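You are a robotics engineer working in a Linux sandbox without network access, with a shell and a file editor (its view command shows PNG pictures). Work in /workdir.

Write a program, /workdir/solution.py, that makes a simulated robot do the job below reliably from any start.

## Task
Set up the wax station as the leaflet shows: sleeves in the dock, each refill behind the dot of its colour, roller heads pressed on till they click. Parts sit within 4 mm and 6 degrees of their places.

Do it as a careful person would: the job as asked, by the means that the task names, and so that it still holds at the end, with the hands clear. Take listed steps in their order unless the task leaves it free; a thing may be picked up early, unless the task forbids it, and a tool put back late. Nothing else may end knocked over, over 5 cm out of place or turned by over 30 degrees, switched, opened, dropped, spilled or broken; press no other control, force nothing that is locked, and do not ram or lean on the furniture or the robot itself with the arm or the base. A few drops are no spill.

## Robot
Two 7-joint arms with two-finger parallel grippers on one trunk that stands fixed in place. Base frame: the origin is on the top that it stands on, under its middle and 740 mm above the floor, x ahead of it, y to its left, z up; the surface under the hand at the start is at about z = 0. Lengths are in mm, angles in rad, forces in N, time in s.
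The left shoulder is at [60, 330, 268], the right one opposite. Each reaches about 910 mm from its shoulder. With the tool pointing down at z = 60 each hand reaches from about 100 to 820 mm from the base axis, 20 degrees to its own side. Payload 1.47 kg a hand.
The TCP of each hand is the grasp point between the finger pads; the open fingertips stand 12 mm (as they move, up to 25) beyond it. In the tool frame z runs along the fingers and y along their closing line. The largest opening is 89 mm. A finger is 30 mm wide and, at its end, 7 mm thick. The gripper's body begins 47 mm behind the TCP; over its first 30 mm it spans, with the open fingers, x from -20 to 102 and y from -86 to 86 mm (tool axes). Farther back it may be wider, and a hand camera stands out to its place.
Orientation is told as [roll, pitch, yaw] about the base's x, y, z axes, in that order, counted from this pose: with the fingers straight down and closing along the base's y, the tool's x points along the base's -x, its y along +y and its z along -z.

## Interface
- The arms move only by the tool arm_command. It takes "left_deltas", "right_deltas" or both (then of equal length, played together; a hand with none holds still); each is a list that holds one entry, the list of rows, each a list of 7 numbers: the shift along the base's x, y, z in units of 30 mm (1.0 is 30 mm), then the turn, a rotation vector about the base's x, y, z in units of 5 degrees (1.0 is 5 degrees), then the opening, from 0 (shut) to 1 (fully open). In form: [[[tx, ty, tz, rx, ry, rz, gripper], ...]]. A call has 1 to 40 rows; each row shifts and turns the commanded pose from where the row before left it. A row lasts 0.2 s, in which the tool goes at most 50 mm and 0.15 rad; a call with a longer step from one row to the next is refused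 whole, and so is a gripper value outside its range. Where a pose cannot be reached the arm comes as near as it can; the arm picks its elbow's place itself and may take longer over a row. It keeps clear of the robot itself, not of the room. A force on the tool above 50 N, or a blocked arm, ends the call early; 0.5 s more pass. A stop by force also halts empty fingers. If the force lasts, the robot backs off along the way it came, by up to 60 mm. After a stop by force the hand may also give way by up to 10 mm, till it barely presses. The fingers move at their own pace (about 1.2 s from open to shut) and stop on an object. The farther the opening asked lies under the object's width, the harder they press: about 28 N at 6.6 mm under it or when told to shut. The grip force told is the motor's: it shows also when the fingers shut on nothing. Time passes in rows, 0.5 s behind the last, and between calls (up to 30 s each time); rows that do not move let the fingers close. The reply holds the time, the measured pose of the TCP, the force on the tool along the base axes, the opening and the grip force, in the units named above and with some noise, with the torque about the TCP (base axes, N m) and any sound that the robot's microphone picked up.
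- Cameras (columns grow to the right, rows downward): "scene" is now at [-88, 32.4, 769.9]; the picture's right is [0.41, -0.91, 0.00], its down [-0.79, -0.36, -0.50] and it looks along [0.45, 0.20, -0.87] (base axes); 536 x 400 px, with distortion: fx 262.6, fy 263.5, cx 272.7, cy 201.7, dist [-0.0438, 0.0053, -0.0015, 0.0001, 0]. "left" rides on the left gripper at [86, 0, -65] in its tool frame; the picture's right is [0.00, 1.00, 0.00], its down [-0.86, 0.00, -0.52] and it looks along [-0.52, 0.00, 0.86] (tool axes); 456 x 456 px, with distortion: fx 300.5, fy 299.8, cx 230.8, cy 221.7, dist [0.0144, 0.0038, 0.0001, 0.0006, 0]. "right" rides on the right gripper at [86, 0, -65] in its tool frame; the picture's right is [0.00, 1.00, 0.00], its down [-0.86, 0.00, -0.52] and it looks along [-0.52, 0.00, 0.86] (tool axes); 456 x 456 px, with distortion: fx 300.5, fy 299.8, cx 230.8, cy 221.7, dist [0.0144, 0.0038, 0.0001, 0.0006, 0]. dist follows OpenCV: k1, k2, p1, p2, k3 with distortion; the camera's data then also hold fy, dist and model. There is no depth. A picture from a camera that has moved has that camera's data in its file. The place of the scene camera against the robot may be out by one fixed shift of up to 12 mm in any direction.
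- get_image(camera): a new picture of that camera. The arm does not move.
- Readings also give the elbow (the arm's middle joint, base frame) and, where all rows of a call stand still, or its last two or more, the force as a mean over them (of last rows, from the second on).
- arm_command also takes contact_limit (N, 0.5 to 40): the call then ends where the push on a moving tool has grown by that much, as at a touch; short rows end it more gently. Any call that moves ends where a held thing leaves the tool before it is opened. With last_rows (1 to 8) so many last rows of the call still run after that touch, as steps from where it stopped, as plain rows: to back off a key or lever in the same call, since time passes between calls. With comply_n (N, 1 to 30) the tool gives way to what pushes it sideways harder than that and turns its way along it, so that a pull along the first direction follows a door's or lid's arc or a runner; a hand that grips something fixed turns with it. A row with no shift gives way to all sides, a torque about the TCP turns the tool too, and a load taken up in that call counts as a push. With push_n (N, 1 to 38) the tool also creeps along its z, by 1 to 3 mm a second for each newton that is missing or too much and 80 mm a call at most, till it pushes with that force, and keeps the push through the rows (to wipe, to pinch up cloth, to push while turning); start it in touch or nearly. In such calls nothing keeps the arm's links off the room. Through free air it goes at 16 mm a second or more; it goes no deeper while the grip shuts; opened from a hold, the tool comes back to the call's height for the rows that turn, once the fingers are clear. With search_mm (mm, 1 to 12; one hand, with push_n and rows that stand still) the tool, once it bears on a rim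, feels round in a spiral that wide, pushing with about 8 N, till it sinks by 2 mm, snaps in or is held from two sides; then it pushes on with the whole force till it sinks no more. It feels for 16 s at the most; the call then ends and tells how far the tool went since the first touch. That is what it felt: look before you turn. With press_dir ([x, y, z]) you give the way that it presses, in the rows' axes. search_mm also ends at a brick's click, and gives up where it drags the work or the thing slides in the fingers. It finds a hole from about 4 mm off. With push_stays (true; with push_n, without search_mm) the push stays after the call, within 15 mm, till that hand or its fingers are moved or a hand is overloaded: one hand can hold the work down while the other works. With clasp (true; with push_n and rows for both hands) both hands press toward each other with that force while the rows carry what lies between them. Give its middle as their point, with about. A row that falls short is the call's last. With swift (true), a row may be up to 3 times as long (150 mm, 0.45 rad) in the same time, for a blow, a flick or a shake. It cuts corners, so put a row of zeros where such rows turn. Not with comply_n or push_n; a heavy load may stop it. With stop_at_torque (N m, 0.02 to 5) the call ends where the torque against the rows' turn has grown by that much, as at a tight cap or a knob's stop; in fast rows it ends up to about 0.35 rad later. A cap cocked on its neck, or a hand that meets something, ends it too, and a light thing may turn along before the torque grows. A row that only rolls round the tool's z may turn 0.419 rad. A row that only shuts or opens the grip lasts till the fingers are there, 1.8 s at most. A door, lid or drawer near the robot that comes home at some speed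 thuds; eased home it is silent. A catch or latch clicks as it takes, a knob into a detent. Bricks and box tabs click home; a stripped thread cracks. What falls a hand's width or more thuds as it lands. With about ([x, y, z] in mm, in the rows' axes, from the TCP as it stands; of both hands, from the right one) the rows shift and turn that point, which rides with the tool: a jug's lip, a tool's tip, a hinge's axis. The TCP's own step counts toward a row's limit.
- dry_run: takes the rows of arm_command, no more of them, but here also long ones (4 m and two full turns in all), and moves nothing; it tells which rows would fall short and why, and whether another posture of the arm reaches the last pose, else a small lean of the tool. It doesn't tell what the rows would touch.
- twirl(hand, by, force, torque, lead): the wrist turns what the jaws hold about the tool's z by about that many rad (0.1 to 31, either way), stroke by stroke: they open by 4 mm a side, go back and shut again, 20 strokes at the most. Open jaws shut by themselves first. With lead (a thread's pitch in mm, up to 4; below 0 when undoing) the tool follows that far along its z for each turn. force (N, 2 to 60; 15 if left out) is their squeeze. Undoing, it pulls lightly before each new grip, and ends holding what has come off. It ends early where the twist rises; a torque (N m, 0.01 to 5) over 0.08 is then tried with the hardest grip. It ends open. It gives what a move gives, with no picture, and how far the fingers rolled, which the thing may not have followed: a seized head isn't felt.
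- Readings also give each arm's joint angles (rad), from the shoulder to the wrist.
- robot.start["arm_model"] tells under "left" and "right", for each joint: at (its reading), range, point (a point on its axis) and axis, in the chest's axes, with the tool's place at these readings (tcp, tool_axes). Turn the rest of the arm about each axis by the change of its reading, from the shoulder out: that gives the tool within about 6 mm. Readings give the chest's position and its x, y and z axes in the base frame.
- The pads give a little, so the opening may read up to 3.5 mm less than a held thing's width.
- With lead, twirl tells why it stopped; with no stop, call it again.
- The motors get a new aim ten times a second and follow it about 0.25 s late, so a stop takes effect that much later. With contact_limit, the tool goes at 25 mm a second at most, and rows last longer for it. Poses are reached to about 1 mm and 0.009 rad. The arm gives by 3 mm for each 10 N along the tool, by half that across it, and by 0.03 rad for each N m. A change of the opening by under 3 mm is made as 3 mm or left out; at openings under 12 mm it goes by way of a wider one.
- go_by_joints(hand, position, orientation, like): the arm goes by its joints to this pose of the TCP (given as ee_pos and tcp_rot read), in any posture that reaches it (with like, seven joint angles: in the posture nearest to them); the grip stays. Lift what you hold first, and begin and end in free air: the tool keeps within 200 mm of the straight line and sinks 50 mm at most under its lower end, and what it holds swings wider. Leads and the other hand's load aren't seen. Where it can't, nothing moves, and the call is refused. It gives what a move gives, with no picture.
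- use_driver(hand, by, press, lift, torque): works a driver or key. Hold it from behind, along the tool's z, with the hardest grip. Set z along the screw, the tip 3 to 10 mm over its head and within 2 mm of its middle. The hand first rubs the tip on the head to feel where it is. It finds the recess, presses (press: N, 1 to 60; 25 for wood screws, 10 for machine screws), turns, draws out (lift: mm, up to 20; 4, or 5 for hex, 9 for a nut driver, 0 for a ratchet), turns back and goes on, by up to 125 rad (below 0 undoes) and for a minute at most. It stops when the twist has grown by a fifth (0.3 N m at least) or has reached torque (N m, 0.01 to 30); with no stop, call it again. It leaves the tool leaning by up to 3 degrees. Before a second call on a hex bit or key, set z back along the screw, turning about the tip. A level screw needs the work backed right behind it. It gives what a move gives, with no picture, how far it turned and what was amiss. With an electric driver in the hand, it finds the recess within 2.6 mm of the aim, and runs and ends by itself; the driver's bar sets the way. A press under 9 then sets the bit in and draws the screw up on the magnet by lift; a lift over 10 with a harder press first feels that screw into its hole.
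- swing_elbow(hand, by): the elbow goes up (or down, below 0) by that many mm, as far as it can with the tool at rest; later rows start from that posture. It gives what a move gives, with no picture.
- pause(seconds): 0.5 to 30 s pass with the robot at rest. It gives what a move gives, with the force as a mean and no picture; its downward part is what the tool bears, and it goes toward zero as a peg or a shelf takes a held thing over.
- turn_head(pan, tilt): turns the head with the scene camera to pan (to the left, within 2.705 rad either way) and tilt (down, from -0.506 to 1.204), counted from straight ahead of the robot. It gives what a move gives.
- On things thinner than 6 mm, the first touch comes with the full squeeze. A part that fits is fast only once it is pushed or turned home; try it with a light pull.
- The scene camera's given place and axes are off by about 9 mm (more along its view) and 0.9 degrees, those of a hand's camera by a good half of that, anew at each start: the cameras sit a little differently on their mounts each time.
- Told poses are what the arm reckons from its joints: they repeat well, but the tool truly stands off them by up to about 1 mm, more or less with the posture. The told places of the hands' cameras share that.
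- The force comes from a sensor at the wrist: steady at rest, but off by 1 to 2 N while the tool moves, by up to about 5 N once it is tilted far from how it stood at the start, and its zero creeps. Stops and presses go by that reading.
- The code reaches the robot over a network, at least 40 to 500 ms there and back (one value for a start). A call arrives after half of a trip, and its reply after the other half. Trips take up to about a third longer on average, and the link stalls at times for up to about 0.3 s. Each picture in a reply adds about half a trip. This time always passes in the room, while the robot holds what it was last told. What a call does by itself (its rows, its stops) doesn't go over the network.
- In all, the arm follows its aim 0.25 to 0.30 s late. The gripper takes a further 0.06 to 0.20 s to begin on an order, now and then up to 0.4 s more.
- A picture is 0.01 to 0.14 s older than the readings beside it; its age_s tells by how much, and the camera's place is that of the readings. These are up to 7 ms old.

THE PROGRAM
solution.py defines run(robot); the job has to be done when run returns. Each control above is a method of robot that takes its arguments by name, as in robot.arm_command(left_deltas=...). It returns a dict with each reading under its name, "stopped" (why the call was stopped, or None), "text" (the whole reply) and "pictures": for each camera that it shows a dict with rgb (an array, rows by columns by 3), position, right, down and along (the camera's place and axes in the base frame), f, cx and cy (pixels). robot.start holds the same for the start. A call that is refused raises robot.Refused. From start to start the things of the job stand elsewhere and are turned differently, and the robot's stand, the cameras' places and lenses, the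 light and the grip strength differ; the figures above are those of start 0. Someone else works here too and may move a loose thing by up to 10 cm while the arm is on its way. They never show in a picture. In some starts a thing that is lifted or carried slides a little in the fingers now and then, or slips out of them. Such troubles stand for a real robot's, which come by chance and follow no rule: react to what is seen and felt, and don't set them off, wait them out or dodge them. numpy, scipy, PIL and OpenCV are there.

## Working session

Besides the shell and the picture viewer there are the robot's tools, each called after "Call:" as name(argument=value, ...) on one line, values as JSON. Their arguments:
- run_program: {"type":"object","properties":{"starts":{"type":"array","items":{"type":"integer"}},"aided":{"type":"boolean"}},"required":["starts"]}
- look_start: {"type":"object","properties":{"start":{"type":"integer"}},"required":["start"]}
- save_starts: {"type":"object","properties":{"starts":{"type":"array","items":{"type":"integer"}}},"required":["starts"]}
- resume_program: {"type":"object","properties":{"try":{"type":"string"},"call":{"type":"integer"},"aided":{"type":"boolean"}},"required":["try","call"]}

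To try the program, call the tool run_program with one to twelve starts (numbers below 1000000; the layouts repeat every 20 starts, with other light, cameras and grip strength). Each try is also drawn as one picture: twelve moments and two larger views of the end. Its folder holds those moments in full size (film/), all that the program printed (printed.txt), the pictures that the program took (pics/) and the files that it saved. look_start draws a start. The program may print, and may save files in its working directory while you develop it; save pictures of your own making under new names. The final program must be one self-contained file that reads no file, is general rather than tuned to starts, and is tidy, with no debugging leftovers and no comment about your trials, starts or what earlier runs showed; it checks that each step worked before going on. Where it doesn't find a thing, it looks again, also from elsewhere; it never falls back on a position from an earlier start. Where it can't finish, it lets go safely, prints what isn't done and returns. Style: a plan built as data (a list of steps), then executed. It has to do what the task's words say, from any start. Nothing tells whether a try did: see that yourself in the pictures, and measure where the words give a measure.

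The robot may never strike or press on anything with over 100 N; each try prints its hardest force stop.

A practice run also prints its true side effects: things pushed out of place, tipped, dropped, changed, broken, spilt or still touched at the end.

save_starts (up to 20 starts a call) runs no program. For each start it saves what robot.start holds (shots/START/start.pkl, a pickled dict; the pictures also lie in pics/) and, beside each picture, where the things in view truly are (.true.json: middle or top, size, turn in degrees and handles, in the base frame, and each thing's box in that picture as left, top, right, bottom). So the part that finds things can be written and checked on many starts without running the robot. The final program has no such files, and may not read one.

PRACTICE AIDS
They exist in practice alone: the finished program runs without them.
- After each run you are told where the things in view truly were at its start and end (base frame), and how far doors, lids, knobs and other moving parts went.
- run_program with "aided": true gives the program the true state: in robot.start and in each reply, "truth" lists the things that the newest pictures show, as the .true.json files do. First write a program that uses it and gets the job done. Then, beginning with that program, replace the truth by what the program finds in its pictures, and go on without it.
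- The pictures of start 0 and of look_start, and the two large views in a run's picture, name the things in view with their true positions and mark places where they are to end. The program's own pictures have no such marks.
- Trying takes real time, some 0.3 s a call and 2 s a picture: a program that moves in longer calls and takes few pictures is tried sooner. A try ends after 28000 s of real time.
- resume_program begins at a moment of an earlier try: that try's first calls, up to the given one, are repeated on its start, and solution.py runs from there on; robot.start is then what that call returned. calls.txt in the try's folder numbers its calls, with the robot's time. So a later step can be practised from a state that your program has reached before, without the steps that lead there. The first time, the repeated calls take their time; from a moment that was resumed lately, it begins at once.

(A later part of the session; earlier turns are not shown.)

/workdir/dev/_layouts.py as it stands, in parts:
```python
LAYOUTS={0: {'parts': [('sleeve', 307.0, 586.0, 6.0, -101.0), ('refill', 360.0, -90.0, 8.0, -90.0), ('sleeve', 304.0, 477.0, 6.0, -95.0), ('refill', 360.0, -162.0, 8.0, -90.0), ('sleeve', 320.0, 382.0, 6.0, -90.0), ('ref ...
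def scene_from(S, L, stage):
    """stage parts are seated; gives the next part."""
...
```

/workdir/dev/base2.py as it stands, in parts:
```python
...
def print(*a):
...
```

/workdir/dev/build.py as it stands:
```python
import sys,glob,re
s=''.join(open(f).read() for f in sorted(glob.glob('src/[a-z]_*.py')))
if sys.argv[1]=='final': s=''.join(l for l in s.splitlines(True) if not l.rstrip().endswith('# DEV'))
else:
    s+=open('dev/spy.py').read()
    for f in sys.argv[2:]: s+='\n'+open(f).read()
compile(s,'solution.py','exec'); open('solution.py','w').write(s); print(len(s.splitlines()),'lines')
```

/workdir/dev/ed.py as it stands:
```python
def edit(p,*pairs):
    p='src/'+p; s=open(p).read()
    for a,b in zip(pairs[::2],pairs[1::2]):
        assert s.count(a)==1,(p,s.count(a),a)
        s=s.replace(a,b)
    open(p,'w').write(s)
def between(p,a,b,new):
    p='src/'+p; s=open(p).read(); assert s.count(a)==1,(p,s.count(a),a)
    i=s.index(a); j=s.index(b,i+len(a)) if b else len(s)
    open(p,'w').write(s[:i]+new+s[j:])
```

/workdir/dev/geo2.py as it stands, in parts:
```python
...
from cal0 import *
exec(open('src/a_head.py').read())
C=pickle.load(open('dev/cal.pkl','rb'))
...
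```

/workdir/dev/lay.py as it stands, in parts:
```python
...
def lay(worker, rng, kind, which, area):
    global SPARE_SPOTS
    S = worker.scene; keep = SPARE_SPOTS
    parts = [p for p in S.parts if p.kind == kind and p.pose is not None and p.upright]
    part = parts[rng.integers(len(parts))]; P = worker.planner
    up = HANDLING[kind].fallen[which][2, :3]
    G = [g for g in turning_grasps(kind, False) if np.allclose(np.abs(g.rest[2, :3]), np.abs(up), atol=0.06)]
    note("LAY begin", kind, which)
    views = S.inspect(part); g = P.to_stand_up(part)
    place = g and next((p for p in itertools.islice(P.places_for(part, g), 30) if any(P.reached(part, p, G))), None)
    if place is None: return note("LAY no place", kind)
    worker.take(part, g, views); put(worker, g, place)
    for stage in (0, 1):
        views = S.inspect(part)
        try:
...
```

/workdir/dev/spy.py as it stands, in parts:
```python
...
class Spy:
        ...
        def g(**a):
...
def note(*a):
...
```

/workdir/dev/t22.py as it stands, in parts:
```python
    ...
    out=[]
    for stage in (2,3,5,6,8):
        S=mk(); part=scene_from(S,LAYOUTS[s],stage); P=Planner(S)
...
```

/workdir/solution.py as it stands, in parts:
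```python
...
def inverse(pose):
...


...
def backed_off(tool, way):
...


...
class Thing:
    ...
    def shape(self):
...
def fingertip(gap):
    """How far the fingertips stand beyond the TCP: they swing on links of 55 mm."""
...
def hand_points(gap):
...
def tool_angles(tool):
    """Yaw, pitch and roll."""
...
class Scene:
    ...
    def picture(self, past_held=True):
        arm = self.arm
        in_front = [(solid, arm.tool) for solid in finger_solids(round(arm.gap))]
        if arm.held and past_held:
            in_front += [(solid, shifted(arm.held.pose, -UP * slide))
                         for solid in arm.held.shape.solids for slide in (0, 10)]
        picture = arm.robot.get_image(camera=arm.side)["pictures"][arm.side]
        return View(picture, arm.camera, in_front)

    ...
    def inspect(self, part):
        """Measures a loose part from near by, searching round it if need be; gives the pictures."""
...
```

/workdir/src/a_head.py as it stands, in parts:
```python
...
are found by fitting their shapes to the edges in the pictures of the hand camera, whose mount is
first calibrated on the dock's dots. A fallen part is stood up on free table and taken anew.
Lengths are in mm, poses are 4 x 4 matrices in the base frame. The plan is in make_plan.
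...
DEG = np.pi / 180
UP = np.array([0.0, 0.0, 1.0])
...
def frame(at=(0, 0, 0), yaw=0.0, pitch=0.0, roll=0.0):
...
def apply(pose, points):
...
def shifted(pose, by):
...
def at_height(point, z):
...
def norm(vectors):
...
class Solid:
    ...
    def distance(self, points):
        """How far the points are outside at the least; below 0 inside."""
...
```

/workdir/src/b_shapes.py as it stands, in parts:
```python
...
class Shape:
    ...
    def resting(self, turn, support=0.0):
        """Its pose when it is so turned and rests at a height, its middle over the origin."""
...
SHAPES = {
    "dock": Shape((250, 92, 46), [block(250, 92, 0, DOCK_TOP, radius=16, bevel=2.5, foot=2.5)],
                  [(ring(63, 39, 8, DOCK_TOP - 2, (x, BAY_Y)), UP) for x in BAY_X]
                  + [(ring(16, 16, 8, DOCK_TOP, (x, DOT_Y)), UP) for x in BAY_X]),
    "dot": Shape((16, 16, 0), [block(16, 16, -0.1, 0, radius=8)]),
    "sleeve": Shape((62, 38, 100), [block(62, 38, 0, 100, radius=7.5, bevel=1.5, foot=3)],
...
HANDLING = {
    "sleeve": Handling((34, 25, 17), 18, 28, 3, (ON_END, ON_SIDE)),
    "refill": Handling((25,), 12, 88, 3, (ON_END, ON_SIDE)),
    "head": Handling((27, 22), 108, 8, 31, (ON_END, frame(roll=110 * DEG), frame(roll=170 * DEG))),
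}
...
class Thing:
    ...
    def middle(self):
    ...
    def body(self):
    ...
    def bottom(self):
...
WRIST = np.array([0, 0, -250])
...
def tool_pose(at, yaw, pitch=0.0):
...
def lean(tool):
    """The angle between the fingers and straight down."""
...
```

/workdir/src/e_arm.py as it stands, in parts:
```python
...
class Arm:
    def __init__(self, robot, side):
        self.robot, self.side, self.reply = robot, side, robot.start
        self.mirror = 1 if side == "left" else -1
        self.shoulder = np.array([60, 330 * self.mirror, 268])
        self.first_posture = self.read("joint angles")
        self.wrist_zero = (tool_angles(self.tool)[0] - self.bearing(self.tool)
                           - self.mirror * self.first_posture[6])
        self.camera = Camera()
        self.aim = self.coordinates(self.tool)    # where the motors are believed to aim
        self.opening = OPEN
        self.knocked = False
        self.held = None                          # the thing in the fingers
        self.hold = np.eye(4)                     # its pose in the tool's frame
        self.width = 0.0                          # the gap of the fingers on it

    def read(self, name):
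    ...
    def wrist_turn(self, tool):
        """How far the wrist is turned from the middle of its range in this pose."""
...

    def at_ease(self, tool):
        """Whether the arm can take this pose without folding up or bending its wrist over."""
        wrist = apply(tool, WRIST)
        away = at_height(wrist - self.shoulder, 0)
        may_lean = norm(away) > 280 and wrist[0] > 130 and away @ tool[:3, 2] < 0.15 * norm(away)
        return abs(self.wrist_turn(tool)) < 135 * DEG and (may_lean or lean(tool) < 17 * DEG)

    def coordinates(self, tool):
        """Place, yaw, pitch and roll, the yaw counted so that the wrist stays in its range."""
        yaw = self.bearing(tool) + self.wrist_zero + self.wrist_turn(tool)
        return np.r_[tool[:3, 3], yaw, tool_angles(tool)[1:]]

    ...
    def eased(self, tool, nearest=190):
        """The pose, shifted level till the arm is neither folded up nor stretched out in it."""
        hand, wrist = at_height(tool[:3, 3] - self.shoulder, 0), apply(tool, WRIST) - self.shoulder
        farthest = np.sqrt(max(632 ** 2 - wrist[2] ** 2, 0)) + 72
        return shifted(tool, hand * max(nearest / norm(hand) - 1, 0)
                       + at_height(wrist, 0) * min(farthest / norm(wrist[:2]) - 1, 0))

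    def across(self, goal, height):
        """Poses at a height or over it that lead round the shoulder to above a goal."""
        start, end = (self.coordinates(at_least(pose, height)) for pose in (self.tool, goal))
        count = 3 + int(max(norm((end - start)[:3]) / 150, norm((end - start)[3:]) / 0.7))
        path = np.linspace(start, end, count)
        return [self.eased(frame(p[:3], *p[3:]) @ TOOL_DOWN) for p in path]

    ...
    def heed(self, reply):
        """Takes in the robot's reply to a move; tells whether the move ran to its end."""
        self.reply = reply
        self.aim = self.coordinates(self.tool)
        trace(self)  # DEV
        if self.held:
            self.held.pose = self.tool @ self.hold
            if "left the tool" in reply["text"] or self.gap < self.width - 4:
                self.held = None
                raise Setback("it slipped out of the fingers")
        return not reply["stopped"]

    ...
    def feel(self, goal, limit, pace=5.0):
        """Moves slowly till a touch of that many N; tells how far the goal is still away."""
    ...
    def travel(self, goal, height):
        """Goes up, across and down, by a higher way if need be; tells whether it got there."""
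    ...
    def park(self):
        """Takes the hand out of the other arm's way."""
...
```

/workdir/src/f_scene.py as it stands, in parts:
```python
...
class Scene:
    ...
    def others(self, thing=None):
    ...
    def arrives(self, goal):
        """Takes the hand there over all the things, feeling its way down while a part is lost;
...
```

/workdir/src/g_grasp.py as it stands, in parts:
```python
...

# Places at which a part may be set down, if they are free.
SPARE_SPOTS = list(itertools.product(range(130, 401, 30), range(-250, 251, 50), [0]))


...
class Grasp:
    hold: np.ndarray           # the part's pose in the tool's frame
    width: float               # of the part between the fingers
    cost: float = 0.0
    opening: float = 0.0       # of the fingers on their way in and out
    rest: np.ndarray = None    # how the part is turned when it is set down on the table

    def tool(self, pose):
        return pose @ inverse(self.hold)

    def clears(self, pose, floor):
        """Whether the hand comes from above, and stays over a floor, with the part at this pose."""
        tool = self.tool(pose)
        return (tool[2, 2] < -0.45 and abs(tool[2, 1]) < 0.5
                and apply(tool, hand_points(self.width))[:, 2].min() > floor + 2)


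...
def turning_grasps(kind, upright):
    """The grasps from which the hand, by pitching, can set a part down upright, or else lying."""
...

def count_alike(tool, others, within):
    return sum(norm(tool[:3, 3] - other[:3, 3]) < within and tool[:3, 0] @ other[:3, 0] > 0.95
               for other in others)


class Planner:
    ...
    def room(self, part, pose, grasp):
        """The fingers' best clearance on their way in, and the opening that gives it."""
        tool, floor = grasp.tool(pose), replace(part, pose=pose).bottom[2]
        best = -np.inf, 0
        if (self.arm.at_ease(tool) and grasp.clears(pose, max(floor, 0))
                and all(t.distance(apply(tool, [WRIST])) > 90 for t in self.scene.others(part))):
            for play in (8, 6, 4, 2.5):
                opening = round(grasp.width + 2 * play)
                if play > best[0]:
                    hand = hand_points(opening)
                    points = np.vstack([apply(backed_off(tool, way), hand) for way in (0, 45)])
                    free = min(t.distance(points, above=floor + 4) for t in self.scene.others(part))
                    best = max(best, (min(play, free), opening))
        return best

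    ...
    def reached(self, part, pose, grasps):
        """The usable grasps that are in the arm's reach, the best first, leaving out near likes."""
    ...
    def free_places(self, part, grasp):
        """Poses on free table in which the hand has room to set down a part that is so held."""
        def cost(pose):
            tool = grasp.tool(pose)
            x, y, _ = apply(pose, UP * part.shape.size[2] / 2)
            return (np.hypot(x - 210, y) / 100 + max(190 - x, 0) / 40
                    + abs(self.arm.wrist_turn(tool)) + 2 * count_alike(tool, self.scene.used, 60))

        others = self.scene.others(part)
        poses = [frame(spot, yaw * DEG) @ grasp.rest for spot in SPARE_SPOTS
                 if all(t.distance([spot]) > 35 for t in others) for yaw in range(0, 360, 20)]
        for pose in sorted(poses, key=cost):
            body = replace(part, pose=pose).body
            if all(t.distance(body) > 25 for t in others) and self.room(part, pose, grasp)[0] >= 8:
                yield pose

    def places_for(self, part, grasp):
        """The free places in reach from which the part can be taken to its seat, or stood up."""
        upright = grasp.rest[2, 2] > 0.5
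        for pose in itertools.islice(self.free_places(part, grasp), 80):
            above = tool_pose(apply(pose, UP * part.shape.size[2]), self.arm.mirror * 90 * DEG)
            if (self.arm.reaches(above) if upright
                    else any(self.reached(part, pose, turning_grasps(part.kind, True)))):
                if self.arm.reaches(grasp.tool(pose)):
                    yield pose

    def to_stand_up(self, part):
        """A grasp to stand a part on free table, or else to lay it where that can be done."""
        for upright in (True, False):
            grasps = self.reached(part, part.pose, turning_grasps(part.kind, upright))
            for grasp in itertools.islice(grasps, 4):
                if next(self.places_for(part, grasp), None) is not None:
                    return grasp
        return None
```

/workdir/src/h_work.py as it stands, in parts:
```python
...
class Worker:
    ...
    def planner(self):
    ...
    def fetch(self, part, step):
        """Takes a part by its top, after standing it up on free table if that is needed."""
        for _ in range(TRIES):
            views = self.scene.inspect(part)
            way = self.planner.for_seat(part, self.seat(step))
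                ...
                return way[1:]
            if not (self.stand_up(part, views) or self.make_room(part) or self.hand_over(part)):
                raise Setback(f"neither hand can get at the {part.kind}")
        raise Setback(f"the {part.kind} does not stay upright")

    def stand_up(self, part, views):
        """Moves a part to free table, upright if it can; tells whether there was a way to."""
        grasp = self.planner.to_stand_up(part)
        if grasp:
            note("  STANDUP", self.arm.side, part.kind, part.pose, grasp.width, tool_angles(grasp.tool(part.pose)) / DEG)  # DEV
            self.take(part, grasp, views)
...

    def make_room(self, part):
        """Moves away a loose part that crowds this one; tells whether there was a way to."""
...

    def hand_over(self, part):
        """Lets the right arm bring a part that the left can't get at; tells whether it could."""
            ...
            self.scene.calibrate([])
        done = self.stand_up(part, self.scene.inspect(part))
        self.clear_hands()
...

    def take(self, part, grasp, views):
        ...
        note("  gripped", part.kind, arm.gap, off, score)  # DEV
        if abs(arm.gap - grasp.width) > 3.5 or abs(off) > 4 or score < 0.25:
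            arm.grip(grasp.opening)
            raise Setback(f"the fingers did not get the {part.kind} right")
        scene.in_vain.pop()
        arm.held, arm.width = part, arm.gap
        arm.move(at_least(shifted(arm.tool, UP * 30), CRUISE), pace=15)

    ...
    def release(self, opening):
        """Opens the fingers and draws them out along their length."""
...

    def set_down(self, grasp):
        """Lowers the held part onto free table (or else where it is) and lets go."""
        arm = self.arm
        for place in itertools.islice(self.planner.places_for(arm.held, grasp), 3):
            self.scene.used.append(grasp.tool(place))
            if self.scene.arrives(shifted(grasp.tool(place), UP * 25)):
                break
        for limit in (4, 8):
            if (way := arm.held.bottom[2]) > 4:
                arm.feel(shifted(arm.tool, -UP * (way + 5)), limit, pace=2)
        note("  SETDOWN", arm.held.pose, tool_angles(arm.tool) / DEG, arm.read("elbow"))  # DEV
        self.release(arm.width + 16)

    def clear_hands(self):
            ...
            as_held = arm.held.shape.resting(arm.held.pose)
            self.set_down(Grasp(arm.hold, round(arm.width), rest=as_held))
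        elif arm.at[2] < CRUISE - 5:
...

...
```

```bash
cd /workdir && cp -r src src_v2 && python3 - <<'EOF'
exec(open('dev/ed.py').read())
between('e_arm.py','    def at_ease(self, tool):','    def coordinates(','''    def stretch(self, tool):
        """How far out the wrist is in this pose, as a share of the arm's reach at that height."""
        wrist = apply(tool, WRIST) - self.shoulder
        return norm(wrist[:2]) / (np.sqrt(max(632 ** 2 - wrist[2] ** 2, 0)) + 72)

    def at_ease(self, tool):
        """Whether the arm can take this pose without needlessly folding up or bending over."""
        wrist = apply(tool, WRIST)
        away = at_height(wrist - self.shoulder, 0)
        at_its_foot = norm((tool[:3, 3] - self.shoulder)[:2]) < 190
        unfolded = norm(away) > 280 and wrist[0] > 130
        may_lean = (at_its_foot or unfolded) and away @ tool[:3, 2] < 0.15 * norm(away)
        return abs(self.wrist_turn(tool)) < 135 * DEG and (may_lean or lean(tool) < 17 * DEG)

''')
between('e_arm.py','        hand, wrist = at_height(tool[:3, 3] - self.shoulder, 0)','    def across(','''        hand, wrist = (at_height(p - self.shoulder, 0) for p in apply(tool, [(0, 0, 0), WRIST]))
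        return shifted(tool, hand * max(nearest / norm(hand) - 1, 0)
                       + wrist * min(1 / self.stretch(tool) - 1, 0))

''')
edit('g_grasp.py','''# Places at which a part may be set down, if they are free.
SPARE_SPOTS = list(itertools.product(range(130, 401, 30), range(-250, 251, 50), [0]))
''','''# Places at which a part may be set down if they are free: on the table, and on the flat plates.
TABLE_SPOTS = list(itertools.product(range(130, 401, 30), range(-250, 251, 50), [0]))
PLATE_SPOTS = {kind: [(x, y, 6) for x in range(-80, 81, 40)] for kind, y in (("rack", -35), ("board", 0))}
''',
 '"""Poses on free table in which the hand has room to set down a part that is so held."""',
 '"""Poses in which the hand has room to set down a part that is so held, the best first."""')
between('g_grasp.py','''        others = self.scene.others(part)
        poses = [frame(spot''','    def places_for(','''        others = self.scene.others(part)
        spots = TABLE_SPOTS + [apply(t.pose, s) for t in others for s in PLATE_SPOTS.get(t.kind, ())]
        poses = [frame(spot, yaw * DEG) @ grasp.rest for spot in spots
                 if all(t.distance([spot], above=spot[2] + 4) > 35 for t in others)
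                 for yaw in range(0, 360, 20)]
        for pose in sorted(poses, key=cost):
            there, tool = replace(part, pose=pose), grasp.tool(pose)
            if (self.arm.at_ease(tool) and self.arm.stretch(tool) < 0.97
                    and all(t.distance(there.body, above=there.bottom[2] + 4) > 25 for t in others)
                    and self.room(part, pose, grasp)[0] >= 8):
                yield pose

''')
edit('g_grasp.py','''PLATE_SPOTS = {kind: [(x, y, 6) for x in range(-80, 81, 40)] for kind, y in (("rack", -35), ("board", 0))}
''','''PLATE_SPOTS = {"rack": [(x, -35, 6) for x in range(-80, 81, 40)],
               "board": [(x, 0, 6) for x in range(-80, 81, 40)]}
''',
'''        spots = TABLE_SPOTS + [apply(t.pose, s) for t in others for s in PLATE_SPOTS.get(t.kind, ())]
        poses = [frame(spot, yaw * DEG) @ grasp.rest for spot in spots
''','''        on_plates = [apply(t.pose, spot) for t in others for spot in PLATE_SPOTS.get(t.kind, ())]
        poses = [frame(spot, yaw * DEG) @ grasp.rest for spot in TABLE_SPOTS + on_plates
''',
 '"""A grasp to stand a part on free table, or else to lay it where that can be done."""',
 '"""A grasp to stand a part in a free place, or else to lay it where that can be done."""')
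between('h_work.py','    def set_down(self, grasp):','        note("  SETDOWN"','''    def set_down(self, grasp):
        """Lowers the held part onto a free place (or else where it is) and lets go."""
        arm, floor = self.arm, 0
        for place in itertools.islice(self.planner.places_for(arm.held, grasp), 3):
            self.scene.used.append(grasp.tool(place))
            if self.scene.arrives(shifted(grasp.tool(place), UP * 25)):
                floor = replace(arm.held, pose=place).bottom[2]
                break
        for limit in (4, 8):
            if (way := arm.held.bottom[2] - floor) > 4:
                arm.feel(shifted(arm.tool, -UP * (way + 5)), limit, pace=2)
''')
edit('h_work.py','after standing it up on free table if that is needed.','after standing it up in a free place if that is needed.',
 'Moves a part to free table, upright','Moves a part to a free place, upright')
edit('a_head.py','is stood up on free table and','is stood up in a free place and')
EOF
cat > dev/plan3.py <<'EOF'
def cases(seed, n):
    rng = np.random.default_rng(seed); out = []
    while len(out) < n:
        kind = ("head", "head", "refill", "sleeve")[rng.integers(4)]
        turns = (frame(), *HANDLING[kind].fallen, HANDLING[kind].fallen[1]); k = rng.integers(kind != "head", len(turns))
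        pose = frame((*rng.uniform((-20, -420), (190, 480)), 0), rng.uniform(0, 7)) @ SHAPES[kind].resting(turns[k])
        b = Thing(kind, pose=pose).body[:, :2]
        if min(norm(b - c).min() - r for c, r in (((60, 330), 66), ((60, -330), 66), ((0, 0), 60))) > 0: out.append((kind, k, pose))
    return out
def run(robot):
    robot = Spy(robot); worker = Worker(robot); robot.worker = worker; S = worker.scene
    C = cases(int(robot.start["left_ee_pos"][0] * 10), 70); R = [[] for _ in C]
    for arm, other in ((worker.left, worker.right), (worker.right, worker.left)):
        other.park(); S.arm = arm
        arm.travel(tool_pose((260, 60 * arm.mirror, 330), 90 * DEG * arm.mirror), 340)
        def old(tool):
            wrist = apply(tool, WRIST); away = at_height(wrist - arm.shoulder, 0)
            return abs(arm.wrist_turn(tool)) < 135 * DEG and (norm(away) > 280 and wrist[0] > 130 and away @ tool[:3, 2] < 0.15 * norm(away) or lean(tool) < 17 * DEG)
        variants = (old, arm.at_ease, lambda tool: abs(arm.wrist_turn(tool)) < 150 * DEG)
        memo, real = {}, arm.reaches
        arm.reaches = lambda t: memo[t.tobytes()] if t.tobytes() in memo else memo.setdefault(t.tobytes(), real(t))
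        for (kind, k, pose), r in zip(C, R):
            part = scene_from(S, LAYOUTS[13], dict(sleeve=2, refill=4, head=8)[kind]); part.pose = pose
            for v, arm.at_ease in enumerate(variants):
                if any(any(worker.planner.reached(part, pose, turning_grasps(kind, u))) for u in (False, True)): break
            else: v = 3
            r.append(v)
            if len(r) == 2: note("CASE", kind, k, part.middle[:2].round(), round(part.heading / DEG), *r)
EOF
python3 dev/build.py dev dev/_layouts.py dev/plan3.py && python3 -c "import solution" && sed -i 's/(2,3,5,6,8)/(2,4,8)/' dev/t22.py && (timeout 400 python3 dev/t22.py 16 17 > /tmp/a.txt &  timeout 400 python3 dev/t22.py 18 19 > /tmp/b.txt; wait); cat /tmp/a.txt /tmp/b.txt
```

```text
1624 lines
16 [17, 25, 12]
17 [10, 12, 4]
18 [19, 19, 14]
19 [38, 34, 19]
```

Call:
run_program(starts=[13,33], aided=true)

```text
start 13: the program ran to its end; ended at 1049 s after 1279 calls; force stops 0; side effects: none; picture: runs/038_start13/film.png
truly, at the start (base frame, mm): wax heater dock middle [322.0, 139.0, 23.0], turned -96.0 degrees; heater sleeve middle [320.0, 508.0, 56.0], turned -90.0 degrees; honey wax refill middle [360.0, -140.0, 66.0], turned -90.0 degrees; heater sleeve middle [320.0, 420.0, 56.0], turned -90.0 degrees; aloe wax refill middle [360.0, -212.0, 66.0], turned -90.0 degrees; heater sleeve middle [320.0, 332.0, 56.0], turned -90.0 degrees; berry wax refill middle [360.0, -68.0, 66.0], turned -90.0 degrees; roller head middle [280.0, -60.0, 21.0], turned -90.0 degrees; roller head middle [295.0, -142.0, 21.0], turned -77.0 degrees; roller head middle [280.0, -220.0, 21.0], turned -90.0 degrees; wax station leaflet middle [588.0, 165.0, 133.0], turned -92.0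 degrees; wax refill board middle [320.0, -140.0, 15.0], turned -90.0 degrees; heater sleeve board middle [320.0, 420.0, 3.0], turned -90.0 degrees
truly, at the end (base frame, mm): wax heater dock middle [322.0, 139.0, 23.0], turned -96.0 degrees; heater sleeve middle [320.0, 508.0, 56.0], turned -90.0 degrees; honey wax refill middle [360.0, -140.0, 66.0], turned -90.0 degrees; heater sleeve middle [320.0, 420.0, 56.0], turned -90.0 degrees; aloe wax refill middle [360.0, -212.0, 66.0], turned -90.0 degrees; heater sleeve middle [320.0, 332.0, 56.0], turned -90.0 degrees; berry wax refill middle [360.0, -68.0, 66.0], turned -90.0 degrees; roller head middle [280.0, -60.0, 21.0], turned -90.0 degrees; roller head middle [295.0, -142.0, 21.0], turned -77.0 degrees; roller head middle [280.0, -220.0, 21.0], turned -90.0 degrees; wax refill board middle [320.0, -140.0, 15.0], turned -90.0 degrees; heater sleeve board middle [320.0, 420.0, 3.0], turned -90.0 degrees

start 33: the program ran to its end; ended at 836 s after 1063 calls; force stops 0; side effects: none; picture: runs/038_start33/film.png
truly, at the start (base frame, mm): wax heater dock middle [322.0, 139.0, 23.0], turned -96.0 degrees; heater sleeve middle [320.0, 508.0, 56.0], turned -90.0 degrees; honey wax refill middle [360.0, -140.0, 66.0], turned -90.0 degrees; heater sleeve middle [320.0, 420.0, 56.0], turned -90.0 degrees; aloe wax refill middle [360.0, -212.0, 66.0], turned -90.0 degrees; heater sleeve middle [320.0, 332.0, 56.0], turned -90.0 degrees; berry wax refill middle [360.0, -68.0, 66.0], turned -90.0 degrees; roller head middle [280.0, -60.0, 21.0], turned -90.0 degrees; roller head middle [295.0, -142.0, 21.0], turned -78.0 degrees; roller head middle [280.0, -220.0, 21.0], turned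 -90.0 degrees; wax station leaflet middle [588.0, 165.0, 133.0], turned -92.0 degrees; wax refill board middle [320.0, -140.0, 15.0], turned -90.0 degrees
truly, at the end (base frame, mm): wax heater dock middle [322.0, 139.0, 23.0], turned -96.0 degrees; heater sleeve middle [320.0, 508.0, 56.0], turned -90.0 degrees; honey wax refill middle [360.0, -140.0, 66.0], turned -90.0 degrees; heater sleeve middle [320.0, 420.0, 56.0], turned -90.0 degrees; aloe wax refill middle [360.0, -212.0, 66.0], turned -90.0 degrees; heater sleeve middle [320.0, 332.0, 56.0], turned -90.0 degrees; berry wax refill middle [360.0, -68.0, 66.0], turned -90.0 degrees; roller head middle [280.0, -60.0, 21.0], turned -90.0 degrees; roller head middle [295.0, -142.0, 21.0], turned -78.0 degrees; roller head middle [280.0, -220.0, 21.0], turned -90.0 degrees; wax refill board middle [320.0, -140.0, 15.0], turned -90.0 degrees; heater sleeve board middle [320.0, 420.0, 3.0], turned -90.0 degrees
```

```bash
cd /workdir && cp final_v2.py solution.py; cat > dev/t23.py <<'EOF'
import glob,sys,re,cv2,numpy as np,collections
im=np.full((520,1500,3),255,np.uint8); P=lambda x,y:(int(800-1.5*y),int(400-1.5*x))
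for c,r in(((60,330),63),((60,-330),63),((0,0),57)): cv2.circle(im,P(*c),int(r*1.5),(0,0,0),1)
n=collections.Counter()
for f in glob.glob(f'runs/{sys.argv[1]}_*/log.txt'):
    for l in open(f):
        if 'CASE' not in l: continue
        w=l.replace('[','').replace(']','').split(); kind,k=w[2],int(w[3]); x,y,h=map(float,w[4:7]); v=min(map(int,w[7:9])); n[kind,v]+=1
        col=[(0,160,0),(255,100,0),(0,170,255),(0,0,255)][v]; d=np.array([np.cos(np.radians(h)),np.sin(np.radians(h))])*10
        cv2.line(im,P(x-d[0],y-d[1]),P(x+d[0],y+d[1]),col,3); cv2.putText(im,kind[0]+str(k),P(x,y-4),0,.5,col,1)
print(sorted(n.items())); cv2.imwrite('pics/a.png',im)
EOF
python3 dev/t23.py 038
```

```text
[(('head', 0), 50), (('head', 1), 13), (('head', 2), 3), (('head', 3), 17), (('refill', 0), 24), (('refill', 1), 3), (('refill', 3), 4), (('sleeve', 0), 22), (('sleeve', 1), 1), (('sleeve', 3), 3)]
```

View /workdir/pics/a.png

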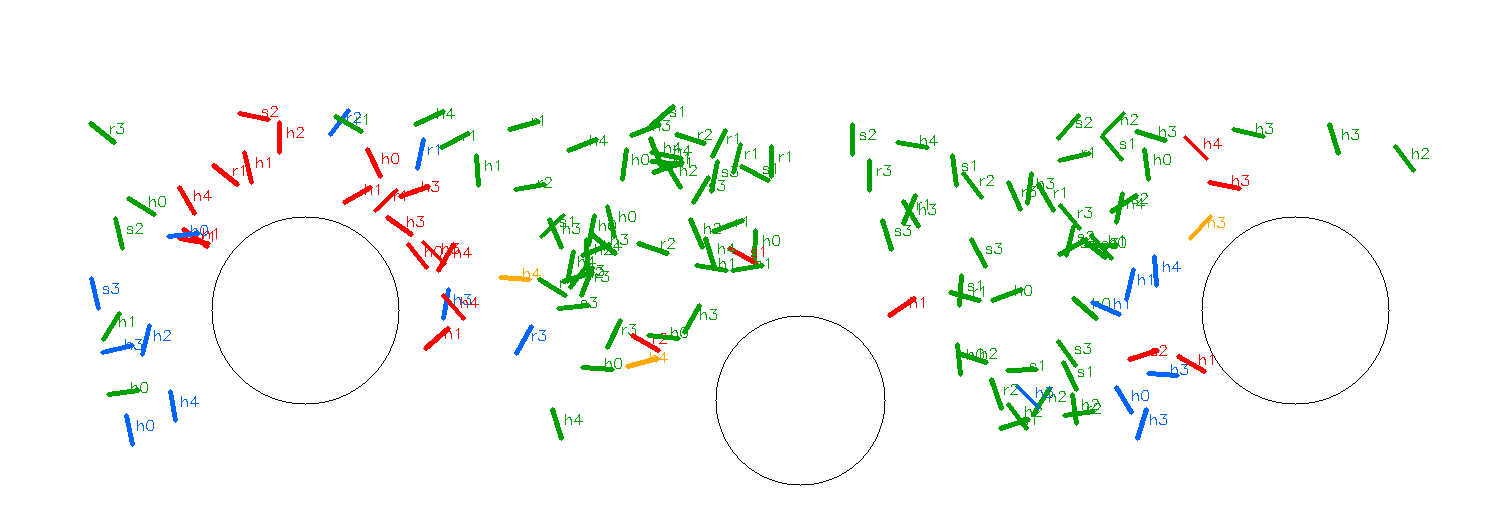

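```bash
cd /workdir && python3 - <<'EOF'
exec(open('dev/ed.py').read())
edit('e_arm.py','''        self.width = 0.0                          # the gap of the fingers on it
''','','self.gap < self.width - 4:','self.gap < min(self.held.shape.size) - 4:')
edit('g_grasp.py','''    rest: np.ndarray = None    # how the part is turned when it is set down on the table
''','''    rest: np.ndarray = None    # how the part is turned when it is set down on the table
    askew: bool = False        # whether the fingers meet its faces at an angle
''',
'''def count_alike(''','''def askew_grasps(part):
    """Grasps from any side, which only serve to take a part elsewhere as it lies."""
    spots = [at_height(apply(part.pose, UP * part.shape.size[2] * share), part.bottom[2] + 14)
             for share in (0.35, 0.65)]
    for yaw, pitch in itertools.product(range(0, 360, 15), (0, -20, -35, 30, 45)):
        tools = [tool_pose(spot, yaw * DEG, pitch * DEG) for spot in spots]
        tool = backed_off(min(tools, key=lambda t: t[:3, 2] @ t[:3, 3]), fingertip(18))
        for across in (40, 56, 72):
            if part.distance(way_in(tool, across)) > 0:
                yield Grasp(inverse(tool) @ part.pose, across, across / 8,
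                            rest=part.shape.resting(part.pose), askew=True)
                break


def way_in(tool, gap):
    """Points that the hand passes as it comes to this pose along its fingers."""
    return np.vstack([apply(backed_off(tool, way), hand_points(gap)) for way in (0, 45)])


def count_alike(''',
'''                    hand = hand_points(opening)
                    points = np.vstack([apply(backed_off(tool, way), hand) for way in (0, 45)])
''','''                    points = way_in(tool, opening)
''')
between('g_grasp.py','    def to_stand_up(self, part):','',
'''    def to_stand_up(self, part, askew):
        """A grasp to stand a part in a free place, or else to lay it where that can be done."""
        squarely = [turning_grasps(part.kind, upright) for upright in (True, False)]
        for grasps in [askew_grasps(part)] if askew else squarely:
            for grasp in itertools.islice(self.reached(part, part.pose, grasps), 4):
                if next(self.places_for(part, grasp), None) is not None:
                    return grasp
        return None
''')
edit('h_work.py','''            if not (self.stand_up(part, views) or self.make_room(part) or self.hand_over(part)):
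''','''            if not (self.stand_up(part, views) or self.make_room(part) or self.hand_over(part)
                    or self.stand_up(part, views, askew=True) or self.hand_over(part, askew=True)):
''',
'def stand_up(self, part, views):','def stand_up(self, part, views, askew=False):',
'self.planner.to_stand_up(part)','self.planner.to_stand_up(part, askew)',
'def hand_over(self, part):','def hand_over(self, part, askew=False):',
'done = self.stand_up(part, self.scene.inspect(part))','done = self.stand_up(part, self.scene.inspect(part), askew)',
'''        if abs(arm.gap - grasp.width) > 3.5 or abs(off) > 4 or score < 0.25:
''','''        square = abs(arm.gap - grasp.width) < 3.5 and abs(off) < 4 and score > 0.25
        if not (square or grasp.askew and arm.gap > min(part.shape.size) - 3):
''',
'arm.held, arm.width = part, arm.gap','arm.held = part',
'self.release(arm.width + 16)','self.release(arm.gap + 16)',
'round(arm.width)','round(arm.gap)',
'grasp.width, tool_angles(grasp.tool(part.pose)) / DEG)','grasp.width, grasp.askew, tool_angles(grasp.tool(part.pose)) / DEG)')
s=open('dev/plan3.py').read()
a=s.index('        def old(tool):'); b=s.index('        memo, real')
s=s[:a]+s[b:]
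a=s.index('            for v, arm.at_ease'); b=s.index('            r.append(v)')
s=s[:a]+'''            P = worker.planner
            v = 0 if min(r, default=3) == 0 or any(any(P.reached(part, pose, turning_grasps(kind, u))) for u in (False, True)) else 1 if P.to_stand_up(part, True) else 2 if any(P.reached(part, pose, askew_grasps(part))) else 3
'''+s[b:]
open('dev/plan3.py','w').write(s)
EOF
grep -n "\.width" src/*.py | grep -v grasp.width | grep -v self.width; python3 dev/build.py dev dev/_layouts.py dev/plan3.py && python3 - <<'EOF'
import solution as s, numpy as np, time
for kind,k,pose in s.cases(1,8):
    t=time.time(); G=list(s.askew_grasps(s.Thing(kind,pose=pose))); print(kind,k,len(G),sum(g.clears(pose,0) for g in G),np.bincount([g.width//16-2 for g in G]),round(time.time()-t,1))
EOF
```

```text
1639 lines
head 2 120 120 [ 4 76 40] 1.6
refill 2 38 38 [ 0 16 22] 1.4
sleeve 1 53 53 [ 2 26 25] 1.5
refill 3 38 38 [ 0 16 22] 0.9
refill 1 70 70 [23 20 27] 0.7
head 3 120 120 [25 89  6] 0.9
head 0 120 120 [30 90] 0.9
head 3 120 120 [26 90  4] 0.9
```

```bash
cd /workdir && ls && ls dev src && wc -l src/* && cat dev/build.py
```

```text
dev
final_v1.py
final_v2.py
pics
runs
shots
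solution.py
src
src_bak31
src_bak33
src_v2
start0
dev:
_k.py
_layouts.py
_res.py
_x.py
base.py
base2.py
build.py
cal.pkl
cal0.py
collect.py
data.py
e034.txt
ed.py
ends.py
geo.py
geo2.py
lay.py
layouts.py
lib.py
mkres.py
mont.py
plan1.py
plan2.py
plan3.py
probe.py
res.py
sh.sh
spy.py
sum.py
t1.py
t10.py
t11.py
t12.py
t13.py
t14.py
t15.py
t16.py
t17.py
t18.py
t19.py
t2.py
t20.py
t21.py
t22.py
t23.py
t3.py
t4.py
t5.py
t6.py
t7.py
t8.py
t9.py
x1.py
x2.py

src:
a_head.py
b_shapes.py
c_view.py
d_search.py
e_arm.py
f_scene.py
g_grasp.py
h_work.py
  137 src/a_head.py
  168 src/b_shapes.py
  156 src/c_view.py
   64 src/d_search.py
  206 src/e_arm.py
  341 src/f_scene.py
  190 src/g_grasp.py
  291 src/h_work.py
 1553 total
import sys,glob,re
s=''.join(open(f).read() for f in sorted(glob.glob('src/[a-z]_*.py')))
if sys.argv[1]=='final': s=''.join(l for l in s.splitlines(True) if not l.rstrip().endswith('# DEV'))
else:
    s+=open('dev/spy.py').read()
    for f in sys.argv[2:]: s+='\n'+open(f).read()
compile(s,'solution.py','exec'); open('solution.py','w').write(s); print(len(s.splitlines()),'lines')
```

```bash
cd /workdir && cat src/g_grasp.py
```

```text
# ---------------------------------------------------------------- choosing grasps

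# Places at which a part may be set down if they are free: on the table, and on the flat plates.
TABLE_SPOTS = list(itertools.product(range(130, 401, 30), range(-250, 251, 50), [0]))
PLATE_SPOTS = {"rack": [(x, -35, 6) for x in range(-80, 81, 40)],
               "board": [(x, 0, 6) for x in range(-80, 81, 40)]}


@dataclass
class Grasp:
    hold: np.ndarray           # the part's pose in the tool's frame
    width: float               # of the part between the fingers
    cost: float = 0.0
    opening: float = 0.0       # of the fingers on their way in and out
    rest: np.ndarray = None    # how the part is turned when it is set down on the table
    askew: bool = False        # whether the fingers meet its faces at an angle

    def tool(self, pose):
        return pose @ inverse(self.hold)

    def clears(self, pose, floor):
        """Whether the hand comes from above, and stays over a floor, with the part at this pose."""
        tool = self.tool(pose)
        return (tool[2, 2] < -0.45 and abs(tool[2, 1]) < 0.5
                and apply(tool, hand_points(self.width))[:, 2].min() > floor + 2)


def top_grasps(part):
    """The grasps with which a part can be put into its seat."""
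    length, width, height = part.shape.size
    for quarter, (rank, depth), aside in itertools.product(
            range(4), enumerate(HANDLING[part.kind].depths), (0, 6, -6, 12, -12)):
        across = length if quarter % 2 else width
        tool = tool_pose(UP * (height - depth + fingertip(across)), quarter * 90 * DEG)
        cost = rank + 6 * (quarter % 2) + abs(aside)
        yield Grasp(inverse(tool @ frame((aside, 0, 0))), across, cost)


def slanted_grasps(kind):
    """Grasps round a part's middle, the hand at any angle to its upright axis."""
    length, width, height = SHAPES[kind].size
    middle = UP * height * (0.35 if kind == "head" else 0.66)
    for quarter, slant, past in itertools.product(range(4), range(-180, 180, 5), (12, 8, 4, 0, -4)):
        across = length if quarter % 2 else width
        tool = tool_pose(middle, quarter * 90 * DEG, slant * DEG)
        hold = inverse(backed_off(tool, fingertip(across) - past))
        if apply(hold, SHAPES[kind].corners)[:, 2].min() > fingertip(across) - 54 + across / 5:
            yield Grasp(hold, across, 3 * (quarter % 2) - past / 2)


@functools.cache
def turning_grasps(kind, upright):
    """The grasps from which the hand, by pitching, can set a part down upright, or else lying."""
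    shape, handling, grasps = SHAPES[kind], HANDLING[kind], []
    sides = [turn[2, :3] * [sign, sign, 1] for turn in handling.fallen[:2] for sign in (1, -1)]
    ups = [UP] if upright else sides
    tools = {pitch: tool_pose((0, 0, 0), 0, pitch * DEG) for pitch in range(-55, 56, 5)}
    for grasp in slanted_grasps(kind):
        ways = []
        for pitch, tool in tools.items():
            miss = np.arccos((ups @ (tool @ grasp.hold)[2, :3]).max().clip(-1, 1)) / DEG
            if miss < (handling.steady if upright else 3):
                ways.append(replace(grasp, cost=grasp.cost + miss / 5 + max(pitch, -2 * pitch) / 20,
                                    rest=shape.resting(tool @ grasp.hold)))
        clear = [way for way in ways if way.clears(way.rest, 0)]
        grasps += sorted(clear, key=lambda way: way.cost)[:1]
    return grasps


def askew_grasps(part):
    """Grasps from any side, which only serve to take a part elsewhere as it lies."""
    spots = [at_height(apply(part.pose, UP * part.shape.size[2] * share), part.bottom[2] + 14)
             for share in (0.35, 0.65)]
    for yaw, pitch in itertools.product(range(0, 360, 15), (0, -20, -35, 30, 45)):
        tools = [tool_pose(spot, yaw * DEG, pitch * DEG) for spot in spots]
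        tool = backed_off(min(tools, key=lambda t: t[:3, 2] @ t[:3, 3]), fingertip(18))
        for across in (40, 56, 72):
            if part.distance(way_in(tool, across)) > 0:
                yield Grasp(inverse(tool) @ part.pose, across, across / 8,
                            rest=part.shape.resting(part.pose), askew=True)
                break


def way_in(tool, gap):
    """Points that the hand passes as it comes to this pose along its fingers."""
    return np.vstack([apply(backed_off(tool, way), hand_points(gap)) for way in (0, 45)])


def count_alike(tool, others, within):
    return sum(norm(tool[:3, 3] - other[:3, 3]) < within and tool[:3, 0] @ other[:3, 0] > 0.95
               for other in others)


class Planner:
    """Chooses grasps, and places to set parts down, for which the hand has room."""

    def __init__(self, scene):
        self.scene, self.arm = scene, scene.arm

    def room(self, part, pose, grasp):
        """The fingers' best clearance on their way in, and the opening that gives it."""
        tool, floor = grasp.tool(pose), replace(part, pose=pose).bottom[2]
        best = -np.inf, 0
        if (self.arm.at_ease(tool) and grasp.clears(pose, max(floor, 0))
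                and all(t.distance(apply(tool, [WRIST])) > 90 for t in self.scene.others(part))):
            for play in (8, 6, 4, 2.5):
                opening = round(grasp.width + 2 * play)
                if play > best[0]:
                    points = way_in(tool, opening)
                    free = min(t.distance(points, above=floor + 4) for t in self.scene.others(part))
                    best = max(best, (min(play, free), opening))
        return best

    def usable(self, part, pose, grasps):
        """Those of the grasps that have room with the part at this pose, the best first."""
        def cost(grasp):
            tool = grasp.tool(pose)
            awkward = 8 * (1 + tool[2, 2]) + abs(self.arm.mirror * self.arm.wrist_turn(tool) + 0.5)
            return grasp.cost + awkward + 5 * count_alike(tool, self.scene.in_vain, 25)

        found = []
        for grasp in sorted((grasp for grasp in grasps if grasp.clears(pose, 0)), key=cost):
            while found and found[0].cost <= cost(grasp):
                yield found.pop(0)
            room, opening = self.room(part, pose, grasp)
            if room > 1:
                tight = 20 * (1 / room - 1 / 8)
                found.append(replace(grasp, cost=cost(grasp) + tight, opening=opening))
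                found.sort(key=lambda grasp: grasp.cost)
        yield from found

    def for_seat(self, part, seat):
        """The best grasp, the half turn (or none) in the seat, and the opening to let go with."""
        for grasp in self.usable(part, part.pose, top_grasps(part)):
            ends = [(end.cost, turn, end.opening) for turn in (0, np.pi)
                    for end in self.usable(part, seat @ frame(yaw=turn), [grasp])]
            if ends:
                return grasp, frame(yaw=min(ends)[1]), min(ends)[2]
        return None

    def reached(self, part, pose, grasps):
        """The usable grasps that are in the arm's reach, the best first, leaving out near likes."""
        tried = []
        for grasp in self.usable(part, pose, grasps):
            turn = Rotation.from_matrix(grasp.hold[:3, :3])
            if all((turn * other.inv()).magnitude() > 8 * DEG for other in tried):
                tried.append(turn)
                if self.arm.reaches(grasp.tool(pose)):
                    yield grasp

    def free_places(self, part, grasp):
        """Poses in which the hand has room to set down a part that is so held, the best first."""
        def cost(pose):
            tool = grasp.tool(pose)
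            x, y, _ = apply(pose, UP * part.shape.size[2] / 2)
            return (np.hypot(x - 210, y) / 100 + max(190 - x, 0) / 40
                    + abs(self.arm.wrist_turn(tool)) + 2 * count_alike(tool, self.scene.used, 60))

        others = self.scene.others(part)
        on_plates = [apply(t.pose, spot) for t in others for spot in PLATE_SPOTS.get(t.kind, ())]
        poses = [frame(spot, yaw * DEG) @ grasp.rest for spot in TABLE_SPOTS + on_plates
                 if all(t.distance([spot], above=spot[2] + 4) > 35 for t in others)
                 for yaw in range(0, 360, 20)]
        for pose in sorted(poses, key=cost):
            there, tool = replace(part, pose=pose), grasp.tool(pose)
            if (self.arm.at_ease(tool) and self.arm.stretch(tool) < 0.97
                    and all(t.distance(there.body, above=there.bottom[2] + 4) > 25 for t in others)
                    and self.room(part, pose, grasp)[0] >= 8):
                yield pose

    def places_for(self, part, grasp):
        """The free places in reach from which the part can be taken to its seat, or stood up."""
        upright = grasp.rest[2, 2] > 0.5
        for pose in itertools.islice(self.free_places(part, grasp), 80):
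            above = tool_pose(apply(pose, UP * part.shape.size[2]), self.arm.mirror * 90 * DEG)
            if (self.arm.reaches(above) if upright
                    else any(self.reached(part, pose, turning_grasps(part.kind, True)))):
                if self.arm.reaches(grasp.tool(pose)):
                    yield pose

    def to_stand_up(self, part, askew):
        """A grasp to stand a part in a free place, or else to lay it where that can be done."""
        squarely = [turning_grasps(part.kind, upright) for upright in (True, False)]
        for grasps in [askew_grasps(part)] if askew else squarely:
            for grasp in itertools.islice(self.reached(part, part.pose, grasps), 4):
                if next(self.places_for(part, grasp), None) is not None:
                    return grasp
        return None
```

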